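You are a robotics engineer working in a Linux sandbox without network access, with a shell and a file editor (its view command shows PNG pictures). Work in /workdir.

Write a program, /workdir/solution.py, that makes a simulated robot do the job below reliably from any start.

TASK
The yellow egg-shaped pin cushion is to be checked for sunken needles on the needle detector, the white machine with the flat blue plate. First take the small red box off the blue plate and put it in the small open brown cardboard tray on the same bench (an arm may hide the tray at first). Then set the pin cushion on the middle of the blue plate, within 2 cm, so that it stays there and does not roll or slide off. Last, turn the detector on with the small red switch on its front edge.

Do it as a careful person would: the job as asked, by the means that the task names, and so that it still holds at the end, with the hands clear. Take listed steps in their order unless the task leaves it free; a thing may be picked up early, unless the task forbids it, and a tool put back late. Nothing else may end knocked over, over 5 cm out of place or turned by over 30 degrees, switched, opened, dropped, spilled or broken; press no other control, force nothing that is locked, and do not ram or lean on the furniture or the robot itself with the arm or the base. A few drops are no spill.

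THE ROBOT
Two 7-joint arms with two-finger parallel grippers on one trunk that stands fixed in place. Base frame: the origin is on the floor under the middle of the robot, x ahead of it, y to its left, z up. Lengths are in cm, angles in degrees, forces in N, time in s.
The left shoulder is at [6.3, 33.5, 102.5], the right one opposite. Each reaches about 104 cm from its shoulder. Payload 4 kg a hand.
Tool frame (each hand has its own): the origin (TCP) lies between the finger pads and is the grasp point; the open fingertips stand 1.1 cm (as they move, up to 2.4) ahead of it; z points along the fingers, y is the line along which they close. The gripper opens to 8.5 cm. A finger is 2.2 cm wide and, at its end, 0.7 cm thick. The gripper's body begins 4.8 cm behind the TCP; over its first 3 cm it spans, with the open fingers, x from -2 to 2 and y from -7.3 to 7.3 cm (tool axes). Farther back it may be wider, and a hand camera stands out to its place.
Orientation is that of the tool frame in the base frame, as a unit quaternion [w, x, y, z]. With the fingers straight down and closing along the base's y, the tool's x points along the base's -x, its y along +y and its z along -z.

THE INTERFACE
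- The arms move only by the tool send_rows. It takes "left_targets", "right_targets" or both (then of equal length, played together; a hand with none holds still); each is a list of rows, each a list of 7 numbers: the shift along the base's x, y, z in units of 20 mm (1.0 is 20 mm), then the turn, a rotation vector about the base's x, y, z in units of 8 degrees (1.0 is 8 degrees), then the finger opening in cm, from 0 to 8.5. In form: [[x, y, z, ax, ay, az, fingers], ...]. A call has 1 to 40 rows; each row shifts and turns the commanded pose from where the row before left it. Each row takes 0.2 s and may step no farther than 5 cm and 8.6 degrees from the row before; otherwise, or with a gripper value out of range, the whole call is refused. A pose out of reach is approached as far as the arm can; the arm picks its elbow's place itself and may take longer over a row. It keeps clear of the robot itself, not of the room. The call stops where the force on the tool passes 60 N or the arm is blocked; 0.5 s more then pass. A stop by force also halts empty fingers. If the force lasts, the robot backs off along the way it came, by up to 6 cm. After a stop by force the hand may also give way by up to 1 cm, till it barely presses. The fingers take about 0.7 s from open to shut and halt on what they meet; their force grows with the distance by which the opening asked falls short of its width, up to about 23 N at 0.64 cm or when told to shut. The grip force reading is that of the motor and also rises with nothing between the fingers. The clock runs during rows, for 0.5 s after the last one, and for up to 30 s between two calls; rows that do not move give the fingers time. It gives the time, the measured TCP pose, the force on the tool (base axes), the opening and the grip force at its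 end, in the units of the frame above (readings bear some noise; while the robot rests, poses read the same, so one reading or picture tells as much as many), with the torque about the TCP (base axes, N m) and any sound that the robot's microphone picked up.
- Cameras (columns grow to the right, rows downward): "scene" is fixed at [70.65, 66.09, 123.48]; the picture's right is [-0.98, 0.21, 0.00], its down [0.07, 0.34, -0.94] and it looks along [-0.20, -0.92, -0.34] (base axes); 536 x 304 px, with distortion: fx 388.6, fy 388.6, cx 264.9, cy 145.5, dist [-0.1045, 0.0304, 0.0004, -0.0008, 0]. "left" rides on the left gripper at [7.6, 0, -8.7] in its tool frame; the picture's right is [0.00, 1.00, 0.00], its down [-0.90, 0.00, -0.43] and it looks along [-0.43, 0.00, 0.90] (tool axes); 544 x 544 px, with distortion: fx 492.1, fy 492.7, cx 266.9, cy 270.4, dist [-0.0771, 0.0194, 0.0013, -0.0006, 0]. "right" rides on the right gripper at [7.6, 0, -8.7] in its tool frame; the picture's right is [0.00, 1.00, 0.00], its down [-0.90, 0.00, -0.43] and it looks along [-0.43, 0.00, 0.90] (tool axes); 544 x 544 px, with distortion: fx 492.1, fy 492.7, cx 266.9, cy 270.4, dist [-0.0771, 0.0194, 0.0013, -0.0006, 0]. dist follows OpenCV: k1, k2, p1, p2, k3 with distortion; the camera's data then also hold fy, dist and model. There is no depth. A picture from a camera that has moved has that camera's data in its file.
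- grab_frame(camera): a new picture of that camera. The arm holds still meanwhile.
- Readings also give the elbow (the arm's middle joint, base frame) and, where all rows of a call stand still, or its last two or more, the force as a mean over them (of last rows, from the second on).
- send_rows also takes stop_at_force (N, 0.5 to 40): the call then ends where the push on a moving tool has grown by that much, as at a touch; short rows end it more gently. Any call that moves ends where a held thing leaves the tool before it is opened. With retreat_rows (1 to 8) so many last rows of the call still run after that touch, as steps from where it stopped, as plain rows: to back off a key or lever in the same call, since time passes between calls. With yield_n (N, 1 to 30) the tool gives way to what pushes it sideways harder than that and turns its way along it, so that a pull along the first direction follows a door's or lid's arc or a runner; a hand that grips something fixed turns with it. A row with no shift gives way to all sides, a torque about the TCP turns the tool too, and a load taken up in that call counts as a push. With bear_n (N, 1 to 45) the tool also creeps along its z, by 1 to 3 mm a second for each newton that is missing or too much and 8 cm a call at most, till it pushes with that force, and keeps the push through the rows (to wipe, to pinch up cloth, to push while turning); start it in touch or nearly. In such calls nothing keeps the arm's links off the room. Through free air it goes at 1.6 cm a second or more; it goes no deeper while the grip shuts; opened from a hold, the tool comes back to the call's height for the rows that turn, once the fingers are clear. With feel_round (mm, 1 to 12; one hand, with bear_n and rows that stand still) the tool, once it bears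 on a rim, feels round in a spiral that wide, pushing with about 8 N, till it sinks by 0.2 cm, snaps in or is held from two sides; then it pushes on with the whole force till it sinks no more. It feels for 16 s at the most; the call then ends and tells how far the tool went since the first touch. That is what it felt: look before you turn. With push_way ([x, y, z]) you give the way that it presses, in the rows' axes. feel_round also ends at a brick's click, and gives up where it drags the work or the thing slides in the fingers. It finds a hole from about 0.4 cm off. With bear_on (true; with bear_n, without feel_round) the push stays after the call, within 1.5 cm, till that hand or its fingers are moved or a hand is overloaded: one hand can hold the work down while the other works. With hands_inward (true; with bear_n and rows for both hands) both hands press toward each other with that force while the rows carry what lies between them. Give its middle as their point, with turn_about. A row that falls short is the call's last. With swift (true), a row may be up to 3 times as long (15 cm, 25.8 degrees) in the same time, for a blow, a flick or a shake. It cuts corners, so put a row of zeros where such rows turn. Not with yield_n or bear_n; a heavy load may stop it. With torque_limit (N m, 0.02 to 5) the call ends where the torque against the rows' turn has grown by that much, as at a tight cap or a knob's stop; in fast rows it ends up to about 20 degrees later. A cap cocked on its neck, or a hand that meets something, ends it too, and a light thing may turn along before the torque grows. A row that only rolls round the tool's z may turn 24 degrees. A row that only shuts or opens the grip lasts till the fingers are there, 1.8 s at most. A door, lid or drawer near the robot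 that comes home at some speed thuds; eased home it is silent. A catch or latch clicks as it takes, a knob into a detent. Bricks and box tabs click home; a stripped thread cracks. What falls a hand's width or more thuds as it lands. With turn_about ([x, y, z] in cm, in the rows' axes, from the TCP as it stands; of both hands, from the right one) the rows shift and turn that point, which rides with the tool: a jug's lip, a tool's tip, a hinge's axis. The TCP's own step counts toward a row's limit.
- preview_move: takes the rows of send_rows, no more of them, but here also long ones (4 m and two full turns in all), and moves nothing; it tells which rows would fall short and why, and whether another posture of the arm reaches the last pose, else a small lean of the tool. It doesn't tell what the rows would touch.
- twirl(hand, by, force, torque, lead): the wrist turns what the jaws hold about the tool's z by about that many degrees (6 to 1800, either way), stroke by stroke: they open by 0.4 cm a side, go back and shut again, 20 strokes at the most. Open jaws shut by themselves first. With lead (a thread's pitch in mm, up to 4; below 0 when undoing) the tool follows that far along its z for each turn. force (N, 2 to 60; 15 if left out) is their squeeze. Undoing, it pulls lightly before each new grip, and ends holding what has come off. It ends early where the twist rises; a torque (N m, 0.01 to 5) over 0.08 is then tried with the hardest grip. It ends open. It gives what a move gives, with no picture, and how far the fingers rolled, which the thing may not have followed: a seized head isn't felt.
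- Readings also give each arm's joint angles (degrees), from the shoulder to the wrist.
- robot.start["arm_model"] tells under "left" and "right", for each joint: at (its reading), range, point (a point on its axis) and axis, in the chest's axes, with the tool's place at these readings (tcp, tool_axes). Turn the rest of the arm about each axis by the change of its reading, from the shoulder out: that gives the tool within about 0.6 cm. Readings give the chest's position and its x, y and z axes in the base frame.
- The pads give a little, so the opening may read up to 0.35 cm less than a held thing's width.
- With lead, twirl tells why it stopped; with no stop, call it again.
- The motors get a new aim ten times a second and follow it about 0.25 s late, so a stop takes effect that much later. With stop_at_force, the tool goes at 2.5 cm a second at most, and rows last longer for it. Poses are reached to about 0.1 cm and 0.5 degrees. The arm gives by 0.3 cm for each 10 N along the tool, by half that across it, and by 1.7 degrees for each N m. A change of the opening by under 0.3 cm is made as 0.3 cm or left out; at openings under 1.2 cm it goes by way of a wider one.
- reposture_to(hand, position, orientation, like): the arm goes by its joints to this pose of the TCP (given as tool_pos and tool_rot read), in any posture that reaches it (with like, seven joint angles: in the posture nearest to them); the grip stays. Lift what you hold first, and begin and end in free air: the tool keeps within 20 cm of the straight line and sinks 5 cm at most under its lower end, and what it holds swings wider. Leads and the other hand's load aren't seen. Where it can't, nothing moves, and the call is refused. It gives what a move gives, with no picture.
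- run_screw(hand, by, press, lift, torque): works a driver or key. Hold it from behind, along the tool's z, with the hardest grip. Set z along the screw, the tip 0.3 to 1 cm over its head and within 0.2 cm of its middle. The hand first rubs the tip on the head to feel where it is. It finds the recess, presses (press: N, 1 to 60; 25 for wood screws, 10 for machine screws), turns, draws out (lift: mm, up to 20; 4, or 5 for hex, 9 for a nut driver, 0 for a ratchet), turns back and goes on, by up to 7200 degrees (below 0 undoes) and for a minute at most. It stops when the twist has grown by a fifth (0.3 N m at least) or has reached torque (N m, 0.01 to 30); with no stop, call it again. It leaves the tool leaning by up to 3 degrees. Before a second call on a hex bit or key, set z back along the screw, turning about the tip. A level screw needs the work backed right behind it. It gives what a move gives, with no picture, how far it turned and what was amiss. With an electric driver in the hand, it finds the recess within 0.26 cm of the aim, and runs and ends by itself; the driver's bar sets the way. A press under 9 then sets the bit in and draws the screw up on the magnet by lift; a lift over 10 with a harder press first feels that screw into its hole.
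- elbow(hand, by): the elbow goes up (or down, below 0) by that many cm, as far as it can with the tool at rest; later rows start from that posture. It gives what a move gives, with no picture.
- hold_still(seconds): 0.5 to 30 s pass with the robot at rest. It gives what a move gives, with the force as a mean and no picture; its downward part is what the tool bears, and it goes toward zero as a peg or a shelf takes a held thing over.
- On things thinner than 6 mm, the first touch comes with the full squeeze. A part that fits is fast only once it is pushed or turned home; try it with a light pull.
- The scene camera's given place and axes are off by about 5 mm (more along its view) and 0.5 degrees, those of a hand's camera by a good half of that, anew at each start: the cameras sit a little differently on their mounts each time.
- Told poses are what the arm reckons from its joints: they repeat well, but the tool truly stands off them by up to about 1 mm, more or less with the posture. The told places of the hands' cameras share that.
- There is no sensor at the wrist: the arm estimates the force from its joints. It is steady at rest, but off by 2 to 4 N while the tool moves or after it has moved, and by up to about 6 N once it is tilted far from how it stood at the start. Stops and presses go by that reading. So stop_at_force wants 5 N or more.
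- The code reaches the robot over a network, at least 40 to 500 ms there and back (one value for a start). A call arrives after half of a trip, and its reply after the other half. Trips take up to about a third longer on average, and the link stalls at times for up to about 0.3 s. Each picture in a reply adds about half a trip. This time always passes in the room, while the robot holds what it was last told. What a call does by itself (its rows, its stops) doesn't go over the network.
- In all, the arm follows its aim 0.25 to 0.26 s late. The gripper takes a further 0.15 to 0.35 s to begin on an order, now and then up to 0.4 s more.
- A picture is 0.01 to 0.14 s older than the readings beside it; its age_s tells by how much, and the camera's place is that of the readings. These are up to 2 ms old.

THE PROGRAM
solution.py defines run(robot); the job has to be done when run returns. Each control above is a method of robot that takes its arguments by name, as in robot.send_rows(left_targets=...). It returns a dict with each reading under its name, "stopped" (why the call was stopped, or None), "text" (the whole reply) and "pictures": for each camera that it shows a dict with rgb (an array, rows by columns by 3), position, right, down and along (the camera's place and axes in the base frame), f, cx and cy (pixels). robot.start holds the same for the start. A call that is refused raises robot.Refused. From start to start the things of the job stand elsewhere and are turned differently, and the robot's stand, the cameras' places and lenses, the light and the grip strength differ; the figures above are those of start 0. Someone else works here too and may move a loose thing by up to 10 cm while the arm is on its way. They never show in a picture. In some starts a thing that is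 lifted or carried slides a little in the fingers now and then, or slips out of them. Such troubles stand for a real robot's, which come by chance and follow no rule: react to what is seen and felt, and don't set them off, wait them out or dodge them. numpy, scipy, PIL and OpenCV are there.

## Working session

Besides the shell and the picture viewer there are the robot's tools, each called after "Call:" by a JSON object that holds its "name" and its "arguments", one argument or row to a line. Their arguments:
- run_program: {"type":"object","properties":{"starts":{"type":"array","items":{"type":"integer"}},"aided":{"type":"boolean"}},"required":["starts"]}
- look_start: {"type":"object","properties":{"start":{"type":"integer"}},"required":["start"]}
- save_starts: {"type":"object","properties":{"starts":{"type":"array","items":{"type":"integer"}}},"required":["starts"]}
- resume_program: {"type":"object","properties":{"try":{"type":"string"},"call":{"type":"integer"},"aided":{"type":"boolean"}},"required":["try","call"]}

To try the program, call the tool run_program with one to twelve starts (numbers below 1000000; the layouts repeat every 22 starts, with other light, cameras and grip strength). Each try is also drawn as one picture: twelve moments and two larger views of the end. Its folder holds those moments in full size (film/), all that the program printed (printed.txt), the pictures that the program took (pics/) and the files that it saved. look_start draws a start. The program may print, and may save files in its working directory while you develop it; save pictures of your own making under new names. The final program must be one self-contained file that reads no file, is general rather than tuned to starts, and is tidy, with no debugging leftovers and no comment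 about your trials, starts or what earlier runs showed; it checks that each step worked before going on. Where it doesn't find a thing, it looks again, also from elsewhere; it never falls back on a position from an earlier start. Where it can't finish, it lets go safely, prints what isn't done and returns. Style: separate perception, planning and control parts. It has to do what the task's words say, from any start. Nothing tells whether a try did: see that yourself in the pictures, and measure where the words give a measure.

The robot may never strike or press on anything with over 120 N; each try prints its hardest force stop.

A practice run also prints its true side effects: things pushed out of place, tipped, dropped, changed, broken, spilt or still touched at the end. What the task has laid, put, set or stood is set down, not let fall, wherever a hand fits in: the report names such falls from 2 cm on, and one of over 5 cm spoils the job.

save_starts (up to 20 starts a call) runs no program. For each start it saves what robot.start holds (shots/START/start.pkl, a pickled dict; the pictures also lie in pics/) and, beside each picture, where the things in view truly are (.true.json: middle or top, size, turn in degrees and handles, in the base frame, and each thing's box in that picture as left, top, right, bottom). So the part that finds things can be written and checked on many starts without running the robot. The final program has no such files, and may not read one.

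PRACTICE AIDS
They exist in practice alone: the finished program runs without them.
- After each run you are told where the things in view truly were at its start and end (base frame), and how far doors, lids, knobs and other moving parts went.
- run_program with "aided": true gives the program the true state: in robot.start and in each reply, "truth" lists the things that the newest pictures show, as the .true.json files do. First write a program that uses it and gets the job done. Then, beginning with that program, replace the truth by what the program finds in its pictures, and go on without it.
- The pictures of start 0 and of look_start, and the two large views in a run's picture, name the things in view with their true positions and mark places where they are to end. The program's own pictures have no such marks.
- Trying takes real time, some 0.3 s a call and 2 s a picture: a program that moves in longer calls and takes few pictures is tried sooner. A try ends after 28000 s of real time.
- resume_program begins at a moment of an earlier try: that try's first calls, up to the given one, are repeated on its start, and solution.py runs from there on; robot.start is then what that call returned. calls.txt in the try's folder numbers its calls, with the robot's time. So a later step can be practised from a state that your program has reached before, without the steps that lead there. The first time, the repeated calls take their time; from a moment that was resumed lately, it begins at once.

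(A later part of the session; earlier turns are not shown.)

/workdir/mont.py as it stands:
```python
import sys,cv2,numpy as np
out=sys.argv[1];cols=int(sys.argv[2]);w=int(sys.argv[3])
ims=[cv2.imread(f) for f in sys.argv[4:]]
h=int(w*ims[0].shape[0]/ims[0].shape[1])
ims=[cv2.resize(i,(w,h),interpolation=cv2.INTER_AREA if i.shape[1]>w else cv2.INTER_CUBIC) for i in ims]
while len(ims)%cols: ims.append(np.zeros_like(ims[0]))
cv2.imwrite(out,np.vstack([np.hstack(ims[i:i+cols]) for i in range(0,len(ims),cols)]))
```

View /workdir/v/scene.png

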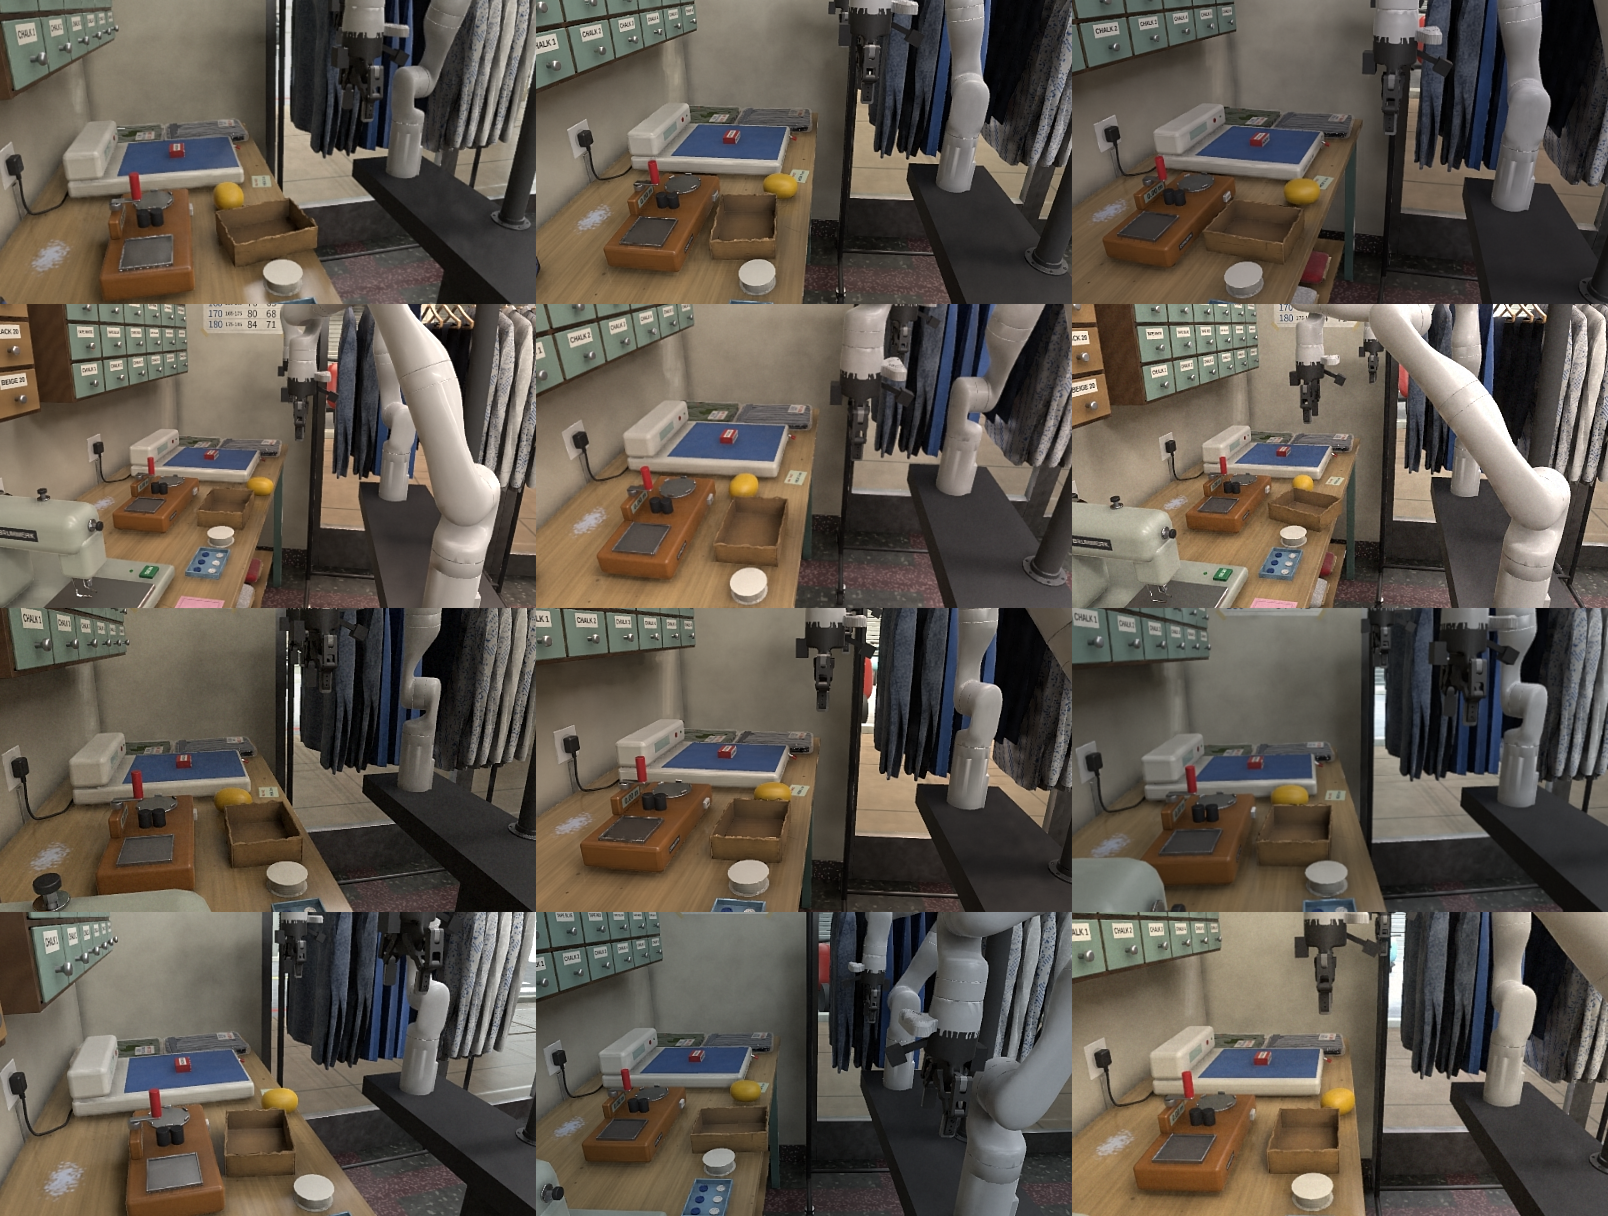

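View /workdir/v/right.png

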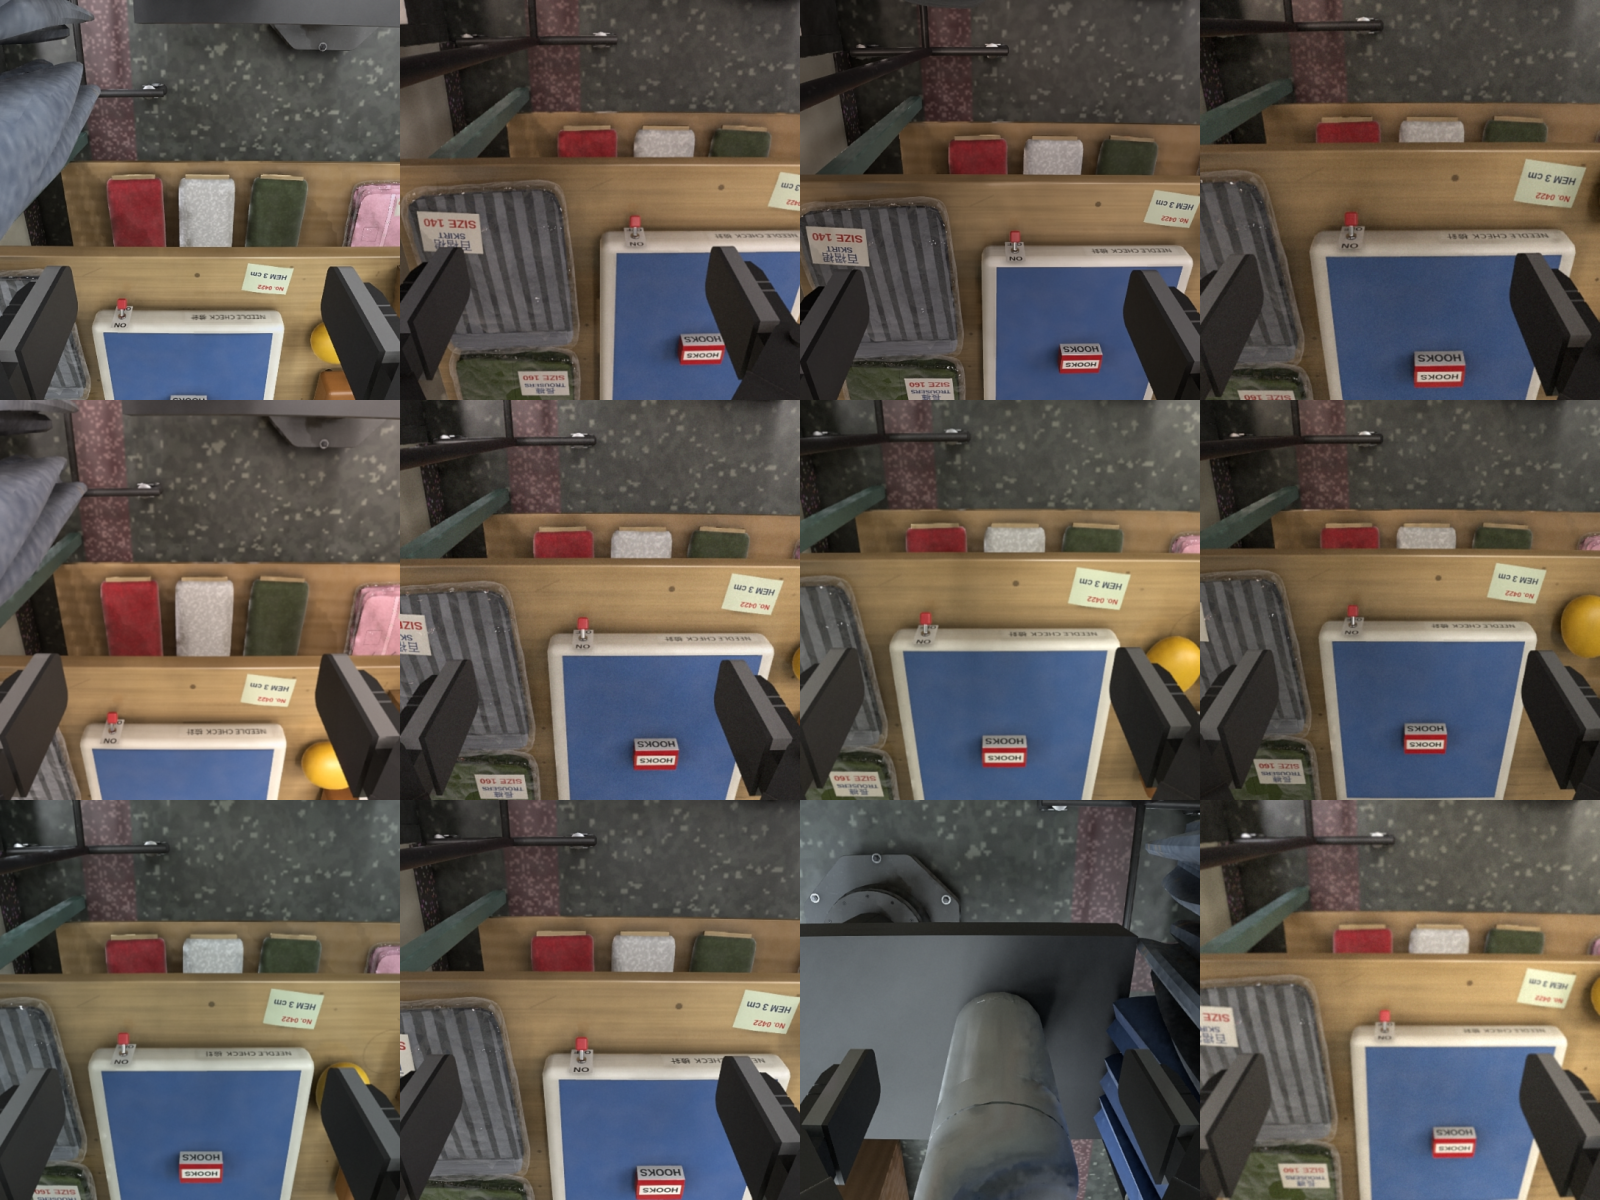

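```bash
cd /workdir; cat > geo.py <<'E'
import numpy as np,cv2,pickle,json
def load(s): return pickle.load(open(f'shots/{s}/start.pkl','rb'))
def loadpic(f):
    p=json.load(open(f.replace('.png','.json')))
    p={k:(np.array(v) if isinstance(v,list) else v) for k,v in p.items()}
    p['rgb']=cv2.imread(f)[:,:,::-1].copy(); return p
def K(p): return np.array([[p['f'],0,p['cx']],[0,p['fy'],p['cy']],[0,0,1]])
def ray(p,uv):
    n=cv2.undistortPoints(np.array(uv,float).reshape(-1,1,2),K(p),np.array(p['dist'])).reshape(-1,2)
    d=n[:,:1]*p['right']+n[:,1:]*p['down']+p['along']; return d/np.linalg.norm(d,axis=1,keepdims=True)
def onz(p,uv,z):
    d=ray(p,uv); return p['position']+d*((z-p['position'][2])/d[:,2:])
def tri(obs):
    A=np.zeros((3,3));b=np.zeros(3)
    for p,uv in obs:
        d=ray(p,uv)[0];M=np.eye(3)-np.outer(d,d);A+=M;b+=M@p['position']
    return np.linalg.solve(A,b)
E
python3 - <<'E'
from geo import *
S={s:load(s)['pictures']['scene'] for s in range(12)}
print('cab far corner',tri([(S[0],(131,15)),(S[1],(161,38)),(S[3],(187,68)),(S[5],(187,63)),(S[7],(159,39))]))
print('cab near corner',tri([(S[0],(2,99)),(S[3],(78,110)),(S[5],(70,105)),(S[6],(16,72))]))
print('winder red top',tri([(S[0],(135,174)),(S[1],(117,160)),(S[3],(151,153)),(S[7],(104,149))]))
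print('det head top',tri([(S[0],(114,122)),(S[1],(150,106)),(S[3],(178,127)),(S[7],(146,114))]))
for s in (1,5,10):
    print(load(s)['text'])
ims=[]
for s,(u,v) in ((3,(207,305)),(6,(171,310)),(5,(249,312))):
    im=cv2.imread(f'shots/{s}/pics/000_right.png')[v-40:v+50,u-45:u+45]
    ims.append(cv2.resize(im,None,fx=5,fy=5,interpolation=cv2.INTER_CUBIC))
cv2.imwrite('v/a.png',np.hstack(ims))
E
python3 mont.py v/left.png 4 330 $(for s in 0 1 2 3 4 5 6 7 8 9 10 11; do echo shots/$s/pics/000_left.png; done)
```

```text
cab far corner [ 80.60601192 -38.5713942  116.40214298]
cab near corner [ 92.18008211  13.37710958 111.62389232]
winder red top [80.49206052 -3.57302912 94.07891178]
det head top [ 91.91413355 -54.20867145  89.50906193]
time_s: 0.0
left_tool_pos: [37.4, -3.97, 110.39]
left_tool_rot: [0.0, 0.0, 1.0, 0.0]
left_ft_force: [0.0, 0.0, 0.0]
left_wrist_torque: [0.0, 0.0, 0.0]
left_opening: 8.53
left_finger_force: 0.0
left_joint angles: [50.6, 23.9, 1.9, 65.4, -0.8, 90.7, 131.1]
left_elbow: [17.21, 20.21, 140.91]
right_tool_pos: [39.3, -55.3, 111.68]
right_tool_rot: [0.001, -0.001, 1.0, 0.001]
right_ft_force: [0.0, 0.0, 0.0]
right_wrist_torque: [0.0, 0.0, 0.0]
right_opening: 8.53
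right_finger_force: 0.0
right_joint angles: [-11.9, 12.2, 28.9, 80.8, -6.0, 88.5, -139.6]
right_elbow: [14.91, -35.51, 143.47]
chest position: [-0.01, 0.01, 102.49]
chest axes: [[1.0, -0.0002, 0.0], [0.0002, 1.0, 0.0], [0.0, 0.0, 1.0]]
time_s: 0.0
left_tool_pos: [54.18, -3.95, 107.04]
left_tool_rot: [0.0, 0.0, 1.0, 0.0]
left_ft_force: [0.0, 0.0, 0.0]
left_wrist_torque: [0.0, 0.0, 0.0]
left_opening: 8.51
left_finger_force: 0.0
left_joint angles: [33.7, 45.8, -12.8, 33.8, 9.3, 101.0, 139.1]
left_elbow: [31.29, 16.82, 131.9]
right_tool_pos: [40.07, -48.2, 111.23]
right_tool_rot: [0.002, -0.001, 1.0, 0.001]
right_ft_force: [0.0, 0.0, 0.0]
right_wrist_torque: [0.0, 0.0, 0.0]
right_opening: 8.51
right_finger_force: 0.1
right_joint angles: [8.5, 8.6, 39.5, 86.6, -5.6, 86.7, -148.9]
right_elbow: [12.71, -32.7, 144.01]
chest position: [-0.0, -0.0, 102.47]
chest axes: [[1.0, 0.0, 0.0], [0.0, 1.0, 0.0], [0.0, 0.0, 1.0]]
time_s: 0.0
left_tool_pos: [16.85, 32.87, 98.33]
left_tool_rot: [0.0, 1.0, 0.0, 0.021]
left_ft_force: [0.0, 0.0, 0.0]
left_wrist_torque: [0.0, 0.0, 0.0]
left_opening: 8.51
left_finger_force: 0.2
left_joint angles: [0.0, -28.7, 0.0, 137.5, 0.0, 68.8, 0.0]
left_elbow: [-14.21, 33.49, 139.4]
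right_tool_pos: [16.86, -32.87, 98.32]
right_tool_rot: [0.0, 1.0, 0.0, 0.021]
right_ft_force: [0.0, 0.0, 0.0]
right_wrist_torque: [0.0, 0.0, 0.0]
right_opening: 8.51
right_finger_force: 0.0
right_joint angles: [0.0, -28.6, 0.0, 137.5, 0.0, 68.8, 0.0]
right_elbow: [-14.2, -33.49, 139.4]
chest position: [0.0, -0.01, 102.47]
chest axes: [[1.0, 0.0, 0.0], [0.0, 1.0, 0.0], [0.0, 0.0, 1.0]]
```

View /workdir/v/a.png

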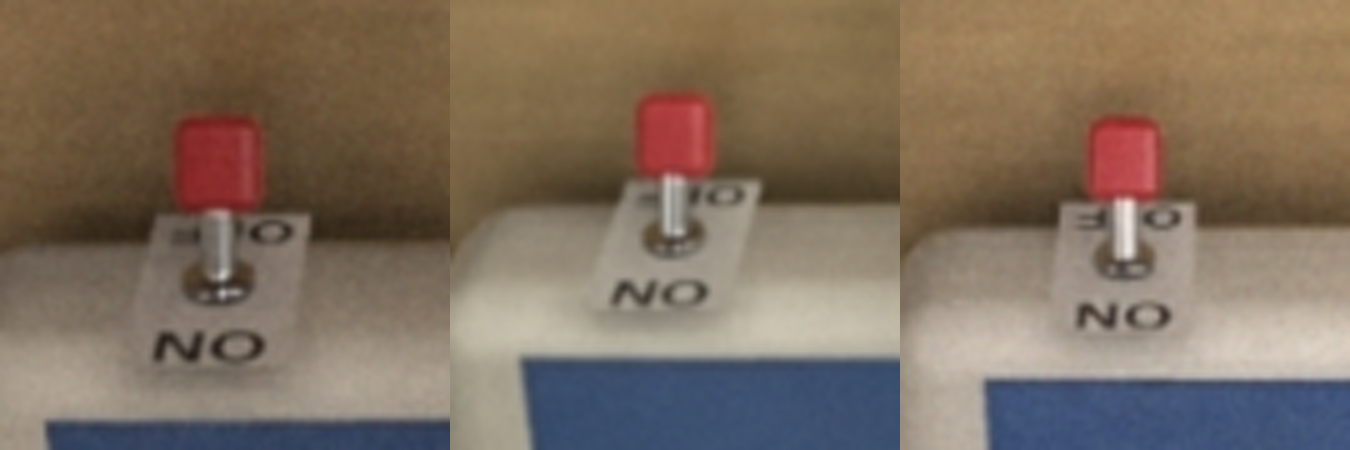

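View /workdir/v/left.png

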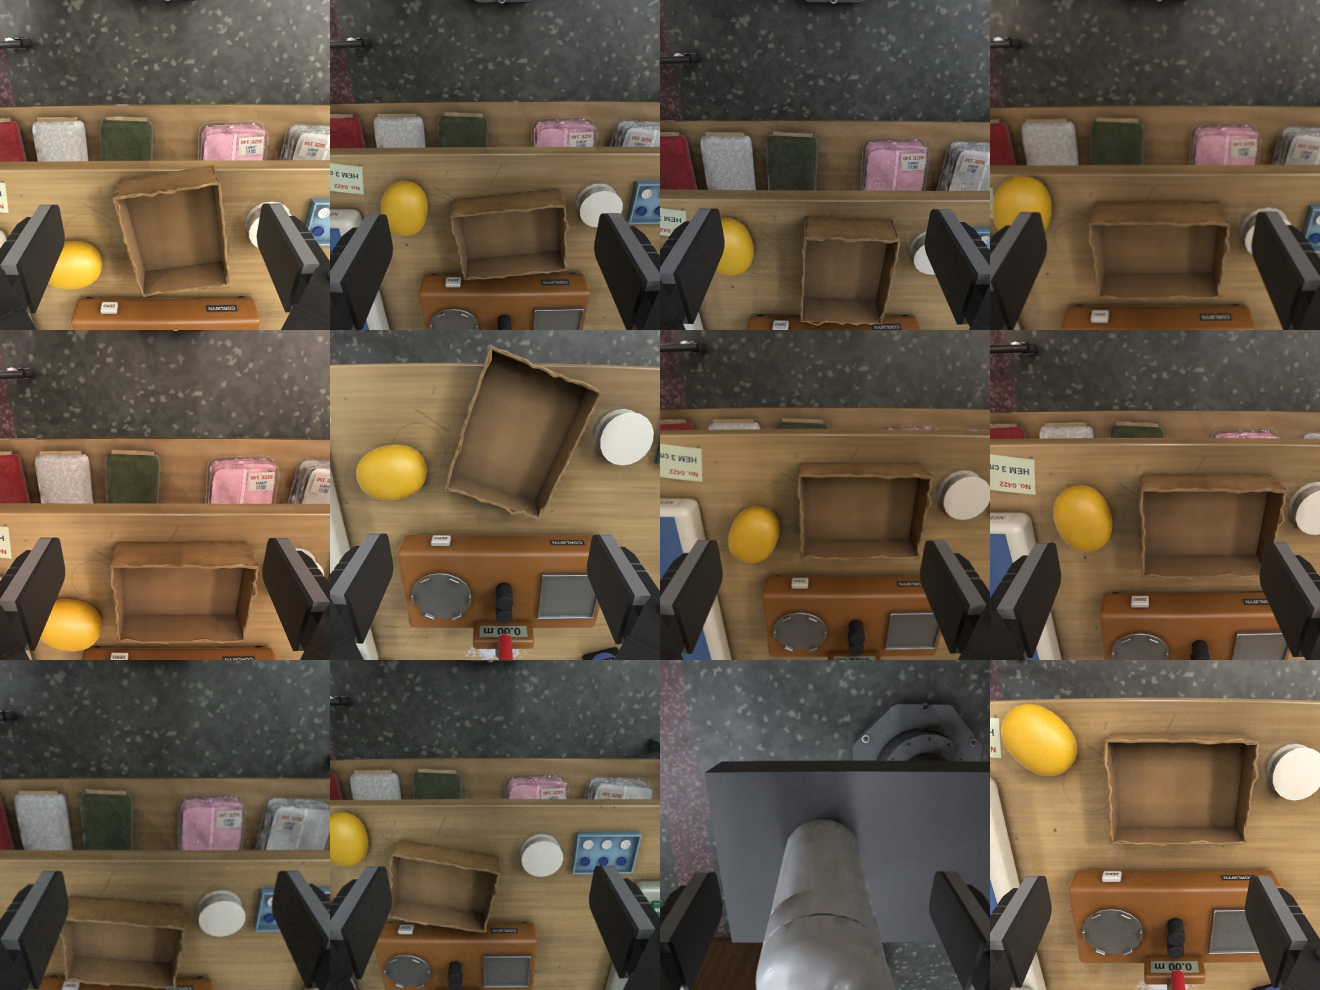

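```bash
cd /workdir; python3 - <<'E'
from geo import *
ims=[]
for s in (3,5,0,7):
    im=cv2.imread(f'shots/{s}/pics/000_scene.png')[0:200,0:250]
    im=cv2.resize(im,None,fx=3,fy=3,interpolation=cv2.INTER_CUBIC)
    im=(255*(im/255.)**.7).astype(np.uint8)
    for u in range(0,250,50):
        for v in range(0,200,50): cv2.drawMarker(im,(u*3+1,v*3+1),(0,0,255),0,8)
    ims.append(im)
cv2.imwrite('v/a.png',np.vstack([np.hstack(ims[:2]),np.hstack(ims[2:])]))
E
```

```text
(no output)
```

View /workdir/v/a.png

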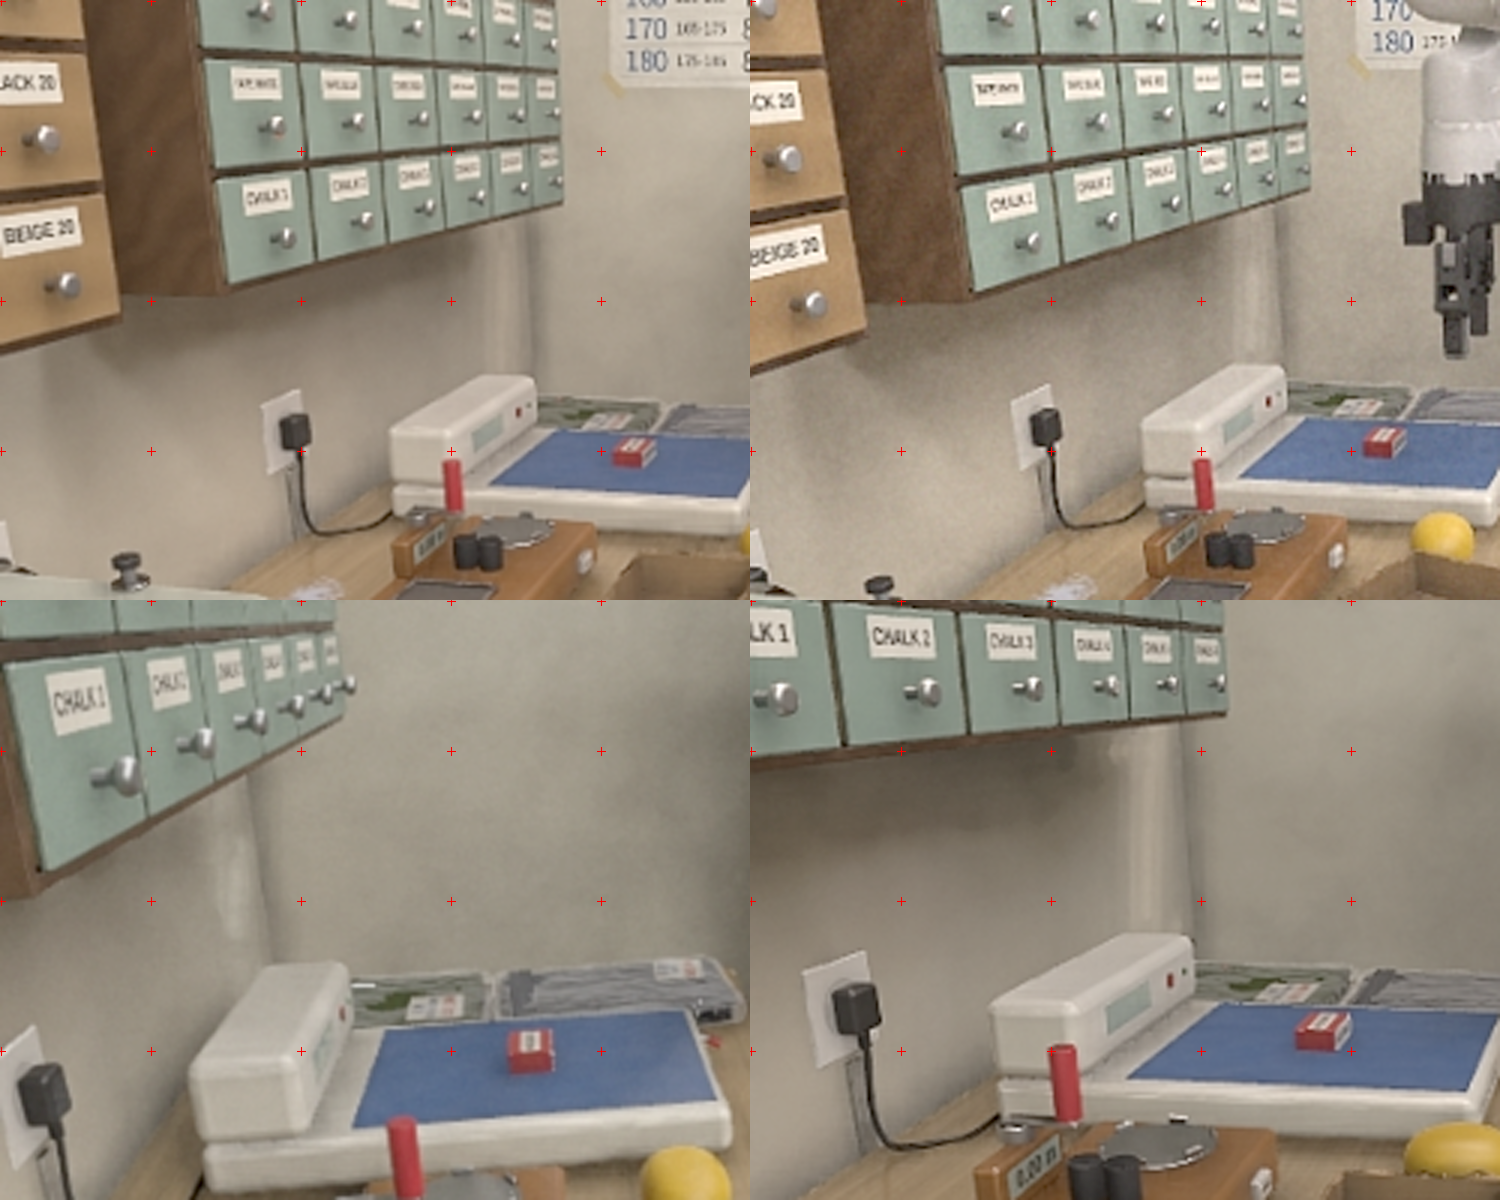

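```bash
cd /workdir; python3 - <<'E'
from geo import *
S={s:load(s)['pictures']['scene'] for s in range(12)}
def o(s,u,v): return (S[s],((u%750-1)/3,(v%600-1)/3))
print('cab far corner',tri([o(3,563,205),o(5,1310,190),o(0,343,716),o(7,1227,715)]))
print('cab near corner',tri([o(3,222,293),o(5,972,298),o(0,35,890)]))
print('knob1',tri([o(3,287,238),o(5,1031,242),o(0,127,776),o(7,783,698)]))
print('winder red top',tri([o(3,452,461),o(5,1202,461),o(0,402,1120),o(7,1064,1046)]))
print('det head top',tri([o(3,533,378),o(5,1284,368),o(0,346,965),o(7,1190,938)]))
print('lamp',tri([o(3,518,412),o(5,1268,401),o(0,343,1014),o(7,1170,981)]),'led',tri([o(3,528,405),o(5,1279,394),o(7,1185,971)]))
print('plate corner',tri([o(3,490,483),o(5,1240,477),o(0,354,1126),o(7,1128,1078)]))
p=load(6)['pictures']['right']
print(onz(p,[(140,342),(414,342)],83), onz(p,[(123,330),(436,330)],82.3))
p=load(11)['pictures']['left']
print('winder',onz(p,[(135,370),(470,370)],83.5))
E
```

```text
cab far corner [ 91.93525608 -71.52680624 113.33614428]
cab near corner [ 93.91094537  10.19322199 112.37223684]
knob1 [ 90.30328903   5.5488399  116.84762997]
winder red top [80.92134524 -4.14328628 93.83618133]
det head top [ 92.28120685 -56.33421854  89.6362815 ]
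lamp [ 91.89130406 -48.80193303  86.71063711] led [ 79.84910587 -23.04870954  94.8853417 ]
plate corner [ 88.89689005 -30.52747802  82.3638303 ]
[[ 57.14946818 -52.97559733  83.        ]
 [ 57.13526198 -28.53044954  83.        ]] [[ 56.34477071 -54.58920531  82.3       ]
 [ 56.32851327 -26.44099853  82.3       ]]
winder [[ 70.43601871 -16.04082875  83.5       ]
 [ 70.52716965  10.91311233  83.5       ]]
```

```bash
cd /workdir; mkdir -p dev; cat > dev/lib0.py <<'E'
import numpy as np, cv2, pickle
from scipy.spatial.transform import Rotation as Rot

def frame(yaw, lean):
    return (Rot.from_euler('z', yaw, degrees=True) * Rot.from_euler('y', -lean, degrees=True) * Rot.from_euler('x', 180, degrees=True))
def quat(R):
    x,y,z,w=R.as_quat(); return [w,x,y,z]
class Arm:
    def __init__(s, robot, side):
        s.robot, s.side, s.last = robot, side, robot.start
        s.grip=8.5
    def rd(s,k): return s.last[f'{s.side}_{k}']
    @property
    def pos(s): return np.array(s.rd('tool_pos'))
    @property
    def rot(s):
        w,x,y,z=s.rd('tool_rot'); return Rot.from_quat([x,y,z,w])
    def rows(s, way, step=3.0, turn=7.0, grip=None, settle=0):
        if grip is not None: s.grip=grip
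        p,R=s.pos,s.rot; rows=[]
        for q,Q in way:
            Q=R if Q is None else Q
            d=np.array(q)-p; r=(Q*R.inv()).as_rotvec(degrees=True)
            n=max(1,int(np.ceil(max(np.linalg.norm(d)/step,np.linalg.norm(r)/turn))))
            rows+=[[*(d/n/2),*(r/n/8),s.grip]]*n
            p,R=np.array(q,float),Q
        rows+=[[0]*6+[s.grip]]*settle
        return [[float(v) for v in r] for r in rows]
    def go(s, way, step=3.0, turn=7.0, grip=None, settle=0, tag='', **kw):
        rows=s.rows(way,step,turn,grip,settle)
        for i in range(0,len(rows),40):
            s.last=s.robot.send_rows(**{s.side+'_targets':rows[i:i+40]},**kw)
            if s.last['stopped']: break
        s.log(tag,way[-1][0]); return s.last
    def log(s,tag,goal=None):
        l=s.last
        print(tag,'t',l['time_s'],'goal',None if goal is None else np.round(goal,2),'pos',s.pos,'F',s.rd('ft_force'),'open',s.rd('opening'),s.rd('finger_force'),'J',s.rd('joint angles'),'E',s.rd('elbow'),'STOP',l['stopped'],list(l.get('pictures',{})))
    def repost(s,p,R,like):
        s.last=s.robot.reposture_to(hand=s.side,position=[float(v) for v in p],orientation=[float(v) for v in quat(R)],like=like); s.log('repost',p)
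def thing(truth,name,key='centre'):
    ts=truth['things'] if isinstance(truth,dict) else truth
    for t in ts:
        if t['name']==name and key in t: return t
E
cat dev/lib0.py > solution.py; cat >> solution.py <<'E'
def run(robot):
    L,R=Arm(robot,'left'),Arm(robot,'right')
    T=robot.start['truth']
    print(type(T))
    L.repost([32,28,112],frame(0,0),[0,0,0,100,0,80,0])
    print(L.last['text'])
    R.repost([46,-35,113],frame(0,45),[0,0,0,100,0,40,0])
    g=robot.grab_frame(camera='right'); print(g.keys(), g['text'])
    R.go([([68,-40,112],frame(0,30))],tag='v2'); print(R.last['text'])
    robot.grab_frame(camera='right')
    R.go([([58,-52,112],frame(50,35))],tag='v3')
    robot.grab_frame(camera='right')
    R.go([([58,-25,112],frame(-50,35))],tag='v4')
    robot.grab_frame(camera='right')
    R.go([([54,-8,110],frame(0,25))],tag='v5')
    robot.grab_frame(camera='right')
    R.go([([50,-50,95],frame(0,35))],tag='v6')
    robot.grab_frame(camera='right')
    R.go([([50,-12,105],frame(90,0))],tag='profile')
    R.go([([50,-12,105],frame(0,0))],tag='profile')
    robot.grab_frame(camera='scene')
    R.go([([50,-8,105],frame(90,0))],tag='profile')
    L.go([([48,22,104],frame(-90,60)),([50,14,104],frame(-90,100))],tag='L')
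    robot.grab_frame(camera='left')
    R.go([([50,-8,105],frame(90,0))],tag='profile',grip=4,settle=5)
    robot.grab_frame(camera='left')
E
```

```text
(no output)
```

Call:
{"name": "run_program", "arguments": {
  "starts": [0],
  "aided": true
}}

```text
start 0: the program ran to its end; ended at 53 s after 21 calls; force stops 0; side effects: none; picture: runs/003_start0/film.png
truly, at the start (base frame, cm): hook box middle [73.5, -40.0, 84.1], turned -90.0 degrees; bits tray top [56.3, -0.6, 78.5], turned -170.0 degrees; pin cushion middle [61.9, -15.9, 80.7], turned 5.0 degrees; needle detector plate top [73.5, -40.0, 83.0], turned -90.0 degrees; needle detector power switch middle [54.9, -50.0, 80.1], turned to -0.0 degrees (shut 0.0, open 50.0); bits tray middle [56.3, -0.6, 80.5], turned -170.0 degrees; jacket on a hanger middle [22.7, -72.1, 109.1], turned -92.0 degrees; empty spool middle [56.0, 13.0, 79.2], turned -90.0 degrees; jacket on a hanger middle [14.6, -72.2, 109.1], turned -89.0 degrees; skirt on a hanger middle [8.6, -72.1, 112.9], turned -90.0 degrees; shirt button middle [54.3, 20.8, 78.5], turned -43.0 degrees; work ticket middle [51.5, -28.0, 78.1], its own corners [[49.5, -24.2, 78.0], [48.5, -31.1, 78.0], [53.5, -31.8, 78.0], [54.5, -24.9, 78.0]], 100% lying open; blazer button middle [57.7, 20.8, 78.5], turned -60.0 degrees; skirt on a hanger middle [2.7, -72.0, 112.9], turned -88.0 degrees; button dish middle [56.0, 24.0, 78.6], turned -90.0 degrees; ribbon winder zero key middle [70.7, -11.0, 81.0], slid to -0.0 (shut 0.0, open 0.4)
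truly, at the end (base frame, cm): hook box middle [73.5, -40.0, 84.1], turned -90.0 degrees; bits tray top [56.3, -0.6, 78.5], turned -170.0 degrees; pin cushion middle [61.9, -15.9, 80.7], turned 5.0 degrees; needle detector plate top [73.5, -40.0, 83.0], turned -90.0 degrees; needle detector power switch middle [54.9, -50.0, 80.1], turned to -0.0 degrees (shut 0.0, open 50.0); empty spool middle [56.0, 13.0, 79.2], turned -90.0 degrees; shirt button middle [54.3, 20.8, 78.5], turned -43.0 degrees; bits tray middle [56.3, -0.6, 80.5], turned -170.0 degrees; blazer button middle [57.7, 20.8, 78.5], turned -60.0 degrees; button dish middle [56.0, 24.0, 78.6], turned -90.0 degrees; ribbon winder zero key middle [70.7, -11.0, 81.0], slid to -0.0 (shut 0.0, open 0.4); work ticket middle [51.5, -28.0, 78.1], its own corners [[49.5, -24.2, 78.0], [48.5, -31.1, 78.0], [53.5, -31.8, 78.0], [54.5, -24.9, 78.0]], 100% lying open; ribbon winder crank middle [81.8, -2.0, 90.5], turned to 0.0 degrees (shut 0.0, open 360.0); take-up turntable middle [78.5, -11.0, 83.9], turned to 0.0 degrees (shut 0.0, open 360.0); ribbon winder middle [78.5, -2.0, 82.7], turned -90.0 degrees
truly, parts that move: needle detector power switch turns from 0 (shut) to 50 (open) degrees: -0 at the start, -0 to -0 on the way, -0 at the end; ribbon winder zero key slides from 0 (shut) to 4 (open) mm: -0 at the start, -0 to -0 on the way, -0 at the end; sixth row fourth notion drawer slides from 0 (shut) to 128 (open) mm: 0 at the start, 0 to 0 on the way, 0 at the end; sixth row fifth notion drawer slides from 0 (shut) to 128 (open) mm: 0 at the start, 0 to 0 on the way, 0 at the end; fifth row fourth notion drawer slides from 0 (shut) to 128 (open) mm: 0 at the start, 0 to 0 on the way, 0 at the end; fifth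 row fifth notion drawer slides from 0 (shut) to 128 (open) mm: 0 at the start, 0 to 0 on the way, 0 at the end; sixth row third notion drawer slides from 0 (shut) to 128 (open) mm: 0 at the start, 0 to 0 on the way, 0 at the end; sixth row sixth notion drawer slides from 0 (shut) to 128 (open) mm: 0 at the start, 0 to 0 on the way, 0 at the end
 [ 68.02 -40.03 111.9 ] F [0.0, -0.8, -0.5] open 8.53 0.1 J [-12.5, 22.4, -5.6, 72.6, -2.6, 55.6, 8.7] E [21.52, -37.01, 141.4] STOP None []
time_s: 19.1
left_tool_pos: [32.02, 28.02, 111.96]
left_tool_rot: [0.0, 1.0, -0.001, 0.0]
left_ft_force: [0.2, 0.3, 1.7]
left_wrist_torque: [0.0, 0.0, -0.01]
left_opening: 8.53
left_finger_force: 0.1
left_joint angles: [5.1, -6.6, -4.7, 99.0, -0.5, 87.6, -9.6]
left_elbow: [1.2, 34.02, 144.31]
right_tool_pos: [68.02, -40.03, 111.9]
right_tool_rot: [-0.003, 0.966, -0.001, 0.257]
right_ft_force: [0.0, -0.8, -0.5]
right_wrist_torque: [-0.12, -0.15, 0.15]
right_opening: 8.53
right_finger_force: 0.1
right_joint angles: [-12.5, 22.4, -5.6, 72.6, -2.6, 55.6, 8.7]
right_elbow: [21.52, -37.01, 141.4]
right joints allow a turn about the tool's z of: [200.0, -200.0]
chest position: [-0.0, 0.0, 102.46]
chest axes: [[1.0, 0.0001, 0.0], [-0.0001, 1.0, 0.0], [0.0, 0.0, 1.0]]
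v3 t 21.9 goal [ 58 -52 112] pos [ 57.87 -51.57 113.09] F [-1.3, 1.4, -0.3] open 8.53 0.0 J [-54.6, 31.3, -30.2, 63.2, -19.1, 81.4, 81.2] E [18.02, -50.9, 138.61] STOP None []
v4 t 26.7 goal [ 58 -25 112] pos [ 58.15 -25.45 110.95] F [-1.5, -0.7, -1.6] open 8.53 0.1 J [32.1, 20.0, 7.1, 80.7, 33.2, 71.8, -84.5] E [18.51, -25.79, 142.01] STOP None []
v5 t 29.7 goal [ 54  -8 110] pos [ 53.96  -8.05 110.  ] F [-0.5, -1.0, -0.4] open 8.53 0.0 J [29.4, 16.6, -8.3, 82.4, 19.5, 61.9, -43.1] E [16.69, -27.59, 142.78] STOP None []
v6 t 33.9 goal [ 50 -50  95] pos [ 50.12 -50.11  95.03] F [-0.4, -0.3, -2.2] open 8.53 0.0 J [-58.9, 16.7, -31.5, 122.2, -33.3, 15.5, 60.9] E [11.5, -43.41, 142.91] STOP None []
profile t 37.9 goal [ 50 -12 105] pos [ 49.94 -11.95 104.98] F [1.0, -0.4, -1.7] open 8.53 0.1 J [4.0, 29.4, -37.2, 72.7, 17.4, 83.7, 50.6] E [26.31, -32.22, 139.3] STOP None []
profile t 41.3 goal [ 50 -12 105] pos [ 49.92 -11.95 105.02] F [-0.2, 0.9, -0.1] open 8.53 0.0 J [14.9, 25.9, -17.2, 73.4, 7.5, 81.7, -31.9] E [23.76, -28.8, 140.41] STOP None []
profile t 45.2 goal [ 50  -8 105] pos [ 50.06  -8.08 104.98] F [-0.8, 0.3, -1.1] open 8.53 0.1 J [8.7, 32.1, -38.3, 68.9, 19.6, 85.0, 45.7] E [27.8, -30.31, 138.39] STOP None []
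L t 50.2 goal [ 50  14 104] pos [ 50.03  14.06 104.06] F [-0.6, 1.0, 1.4] open 8.53 0.0 J [-20.1, 53.6, -8.0, 104.4, -77.3, 99.3, 156.4] E [37.6, 45.09, 127.5] STOP None []
profile t 52.6 goal [ 50  -8 105] pos [ 50.01  -8.03 105.  ] F [-0.5, 0.9, 1.0] open 4.0 0.0 J [8.7, 32.3, -38.4, 68.6, 19.4, 85.4, 46.0] E [28.0, -30.29, 138.29] STOP None []
```

```bash
cd /workdir; head -c 3500 runs/003_start0/printed.txt; cat runs/003_start0/calls.txt | cut -c1-150; ls runs/003_start0 runs/003_start0/pics; python3 mont.py v/a.png 3 544 runs/003_start0/pics/0{0[1-9],[1-9]?}_right.png
```

```text
<class 'list'>
repost t 7.5 goal [ 32  28 112] pos [ 32.01  28.04 111.96] F [0.1, 1.5, 2.0] open 8.53 0.1 J [5.0, -6.6, -4.7, 99.0, -0.5, 87.6, -9.6] E [1.2, 34.02, 144.31] STOP None []
time_s: 7.5
left_tool_pos: [32.01, 28.04, 111.96]
left_tool_rot: [0.0, 1.0, -0.001, 0.0]
left_ft_force: [0.1, 1.5, 2.0]
left_wrist_torque: [-0.16, -0.08, 0.0]
left_opening: 8.53
left_finger_force: 0.1
left_joint angles: [5.0, -6.6, -4.7, 99.0, -0.5, 87.6, -9.6]
left_elbow: [1.2, 34.02, 144.31]
right_tool_pos: [25.04, -38.5, 113.45]
right_tool_rot: [0.0, -0.001, 1.0, -0.001]
right_ft_force: [-1.8, 0.1, 0.5]
right_wrist_torque: [0.03, -0.21, 0.02]
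right_opening: 8.53
right_finger_force: 0.1
right_joint angles: [-81.7, -23.1, -36.3, 102.4, -13.5, 96.4, -133.8]
right_elbow: [2.89, -16.39, 141.0]
chest position: [-0.0, 0.0, 102.46]
chest axes: [[1.0, 0.0, 0.0], [0.0, 1.0, 0.0], [0.0, 0.0, 1.0]]
repost t 16.1 goal [ 46 -35 113] pos [ 46.01 -34.99 113.01] F [1.1, -2.5, -3.9] open 8.53 0.1 J [-14.5, -17.0, -5.5, 121.4, -14.5, 31.4, 18.0] E [-6.1, -30.4, 142.7] STOP None []
dict_keys(['stopped', 'text', 'taken', 'truth', 'pictures']) taken
v2 t 19.1 goal [ 68 -40 112] pos [ 68.02 -40.03 111.9 ] F [0.0, -0.8, -0.5] open 8.53 0.1 J [-12.5, 22.4, -5.6, 72.6, -2.6, 55.6, 8.7] E [21.52, -37.01, 141.4] STOP None []
time_s: 19.1
left_tool_pos: [32.02, 28.02, 111.96]
left_tool_rot: [0.0, 1.0, -0.001, 0.0]
left_ft_force: [0.2, 0.3, 1.7]
left_wrist_torque: [0.0, 0.0, -0.01]
left_opening: 8.53
left_finger_force: 0.1
left_joint angles: [5.1, -6.6, -4.7, 99.0, -0.5, 87.6, -9.6]
left_elbow: [1.2, 34.02, 144.31]
right_tool_pos: [68.02, -40.03, 111.9]
right_tool_rot: [-0.003, 0.966, -0.001, 0.257]
right_ft_force: [0.0, -0.8, -0.5]
right_wrist_torque: [-0.12, -0.15, 0.15]
right_opening: 8.53
right_finger_force: 0.1
right_joint angles: [-12.5, 22.4, -5.6, 72.6, -2.6, 55.6, 8.7]
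right_elbow: [21.52, -37.01, 141.4]
right joints allow a turn about the tool's z of: [200.0, -200.0]
chest position: [-0.0, 0.0, 102.46]
chest axes: [[1.0, 0.0001, 0.0], [-0.0001, 1.0, 0.0], [0.0, 0.0, 1.0]]
v3 t 21.9 goal [ 58 -52 112] pos [ 57.87 -51.57 113.09] F [-1.3, 1.4, -0.3] open 8.53 0.0 J [-54.6, 31.3, -30.2, 63.2, -19.1, 81.4, 81.2] E [18.02, -50.9, 138.61] STOP None []
v4 t 26.7 goal [ 58 -25 112] pos [ 58.15 -25.45 110.95] F [-1.5, -0.7, -1.6] open 8.53 0.1 J [32.1, 20.0, 7.1, 80.7, 33.2, 71.8, -84.5] E [18.51, -25.79, 142.01] STOP None []
v5 t 29.7 goal [ 54  -8 110] pos [ 53.96  -8.05 110.  ] F [-0.5, -1.0, -0.4] open 8.53 0.0 J [29.4, 16.6, -8.3, 82.4, 19.5, 61.9, -43.1] E [16.69, -27.59, 142.78] STOP None []
v6 t 33.9 goal [ 50 -50  95] pos [ 50.12 -50.11  95.03] F [-0.4, -0.3, -2.2] open 8.53 0.0 J [-58.9, 16.7, -31.5, 122.2, -33.3, 15.5, 60.9] E [11.5, -43.41, 142.91] STOP None []
profile t 37.9 goal [ 50 -12 105] pos [ 49.94 -11.95 104.98] F [1.0, -0.4, -1.7] open 8.53 0.1 J [4.0, 29.4, -37.2, 72.7, 17.4, 83.7, 50.6] E [26.31, -32.22, 139.3] STOP None []
profile t 41.3 goal [ 50 -12 105] pos [ 49.92 -11.95 105.02] F [-0.2, 0.9, -0.1] open 8.53 0.0 J [14.9, 25.9, -17.2, 73.4, 7.5, 81.7, -31.9] E [23.76, -28.8, 140.41] STOP None []
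profile t 45.2 goal [ 50  -8 105] pos [ 50.06  -8.08 104.98] F [-0.8, 0.3, -1.1] open 8.53 0.1 J [8.7, 32.1, -38.3, 68.9, 19.6, 85.0, 45.7] E [27.8, -30.31, 138.39] STOP None []
L t 50.2 goal [ 50  14 104] pos [ 50.03  14.06 104.06] F [-0.6, 1.0, 1.4] open 8.53 0.0 J [-20.1, 53.6, -8.0, 104.4, -77.3, 99.3, 156.4] E [37.6, 45.09, 127.5] STOP None []
profile t 52.1 7.5 s reposture_to
2 16.1 s reposture_to
3 16.4 s grab_frame
4 19.1 s send_rows
5 19.4 s grab_frame
6 21.9 s send_rows
7 22.2 s grab_frame
8 26.7 s send_rows
9 27.0 s grab_frame
10 29.7 s send_rows
11 30.0 s grab_frame
12 33.9 s send_rows
13 34.2 s grab_frame
14 37.9 s send_rows
15 41.3 s send_rows
16 41.6 s grab_frame
17 45.2 s send_rows
18 50.2 s send_rows
19 50.5 s grab_frame
20 52.6 s send_rows
21 53.1 s grab_frame
runs/003_start0:
calls.txt
film
film.png
pics
printed.txt
solution.py

runs/003_start0/pics:
000_left.json
000_left.png
000_right.json
000_right.png
000_scene.json
000_scene.png
005_right.json
005_right.png
007_right.json
007_right.png
010_right.json
010_right.png
012_right.json
012_right.png
015_right.json
015_right.png
018_right.json
018_right.png
022_scene.json
022_scene.png
026_left.json
026_left.png
028_left.json
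028_left.png
```

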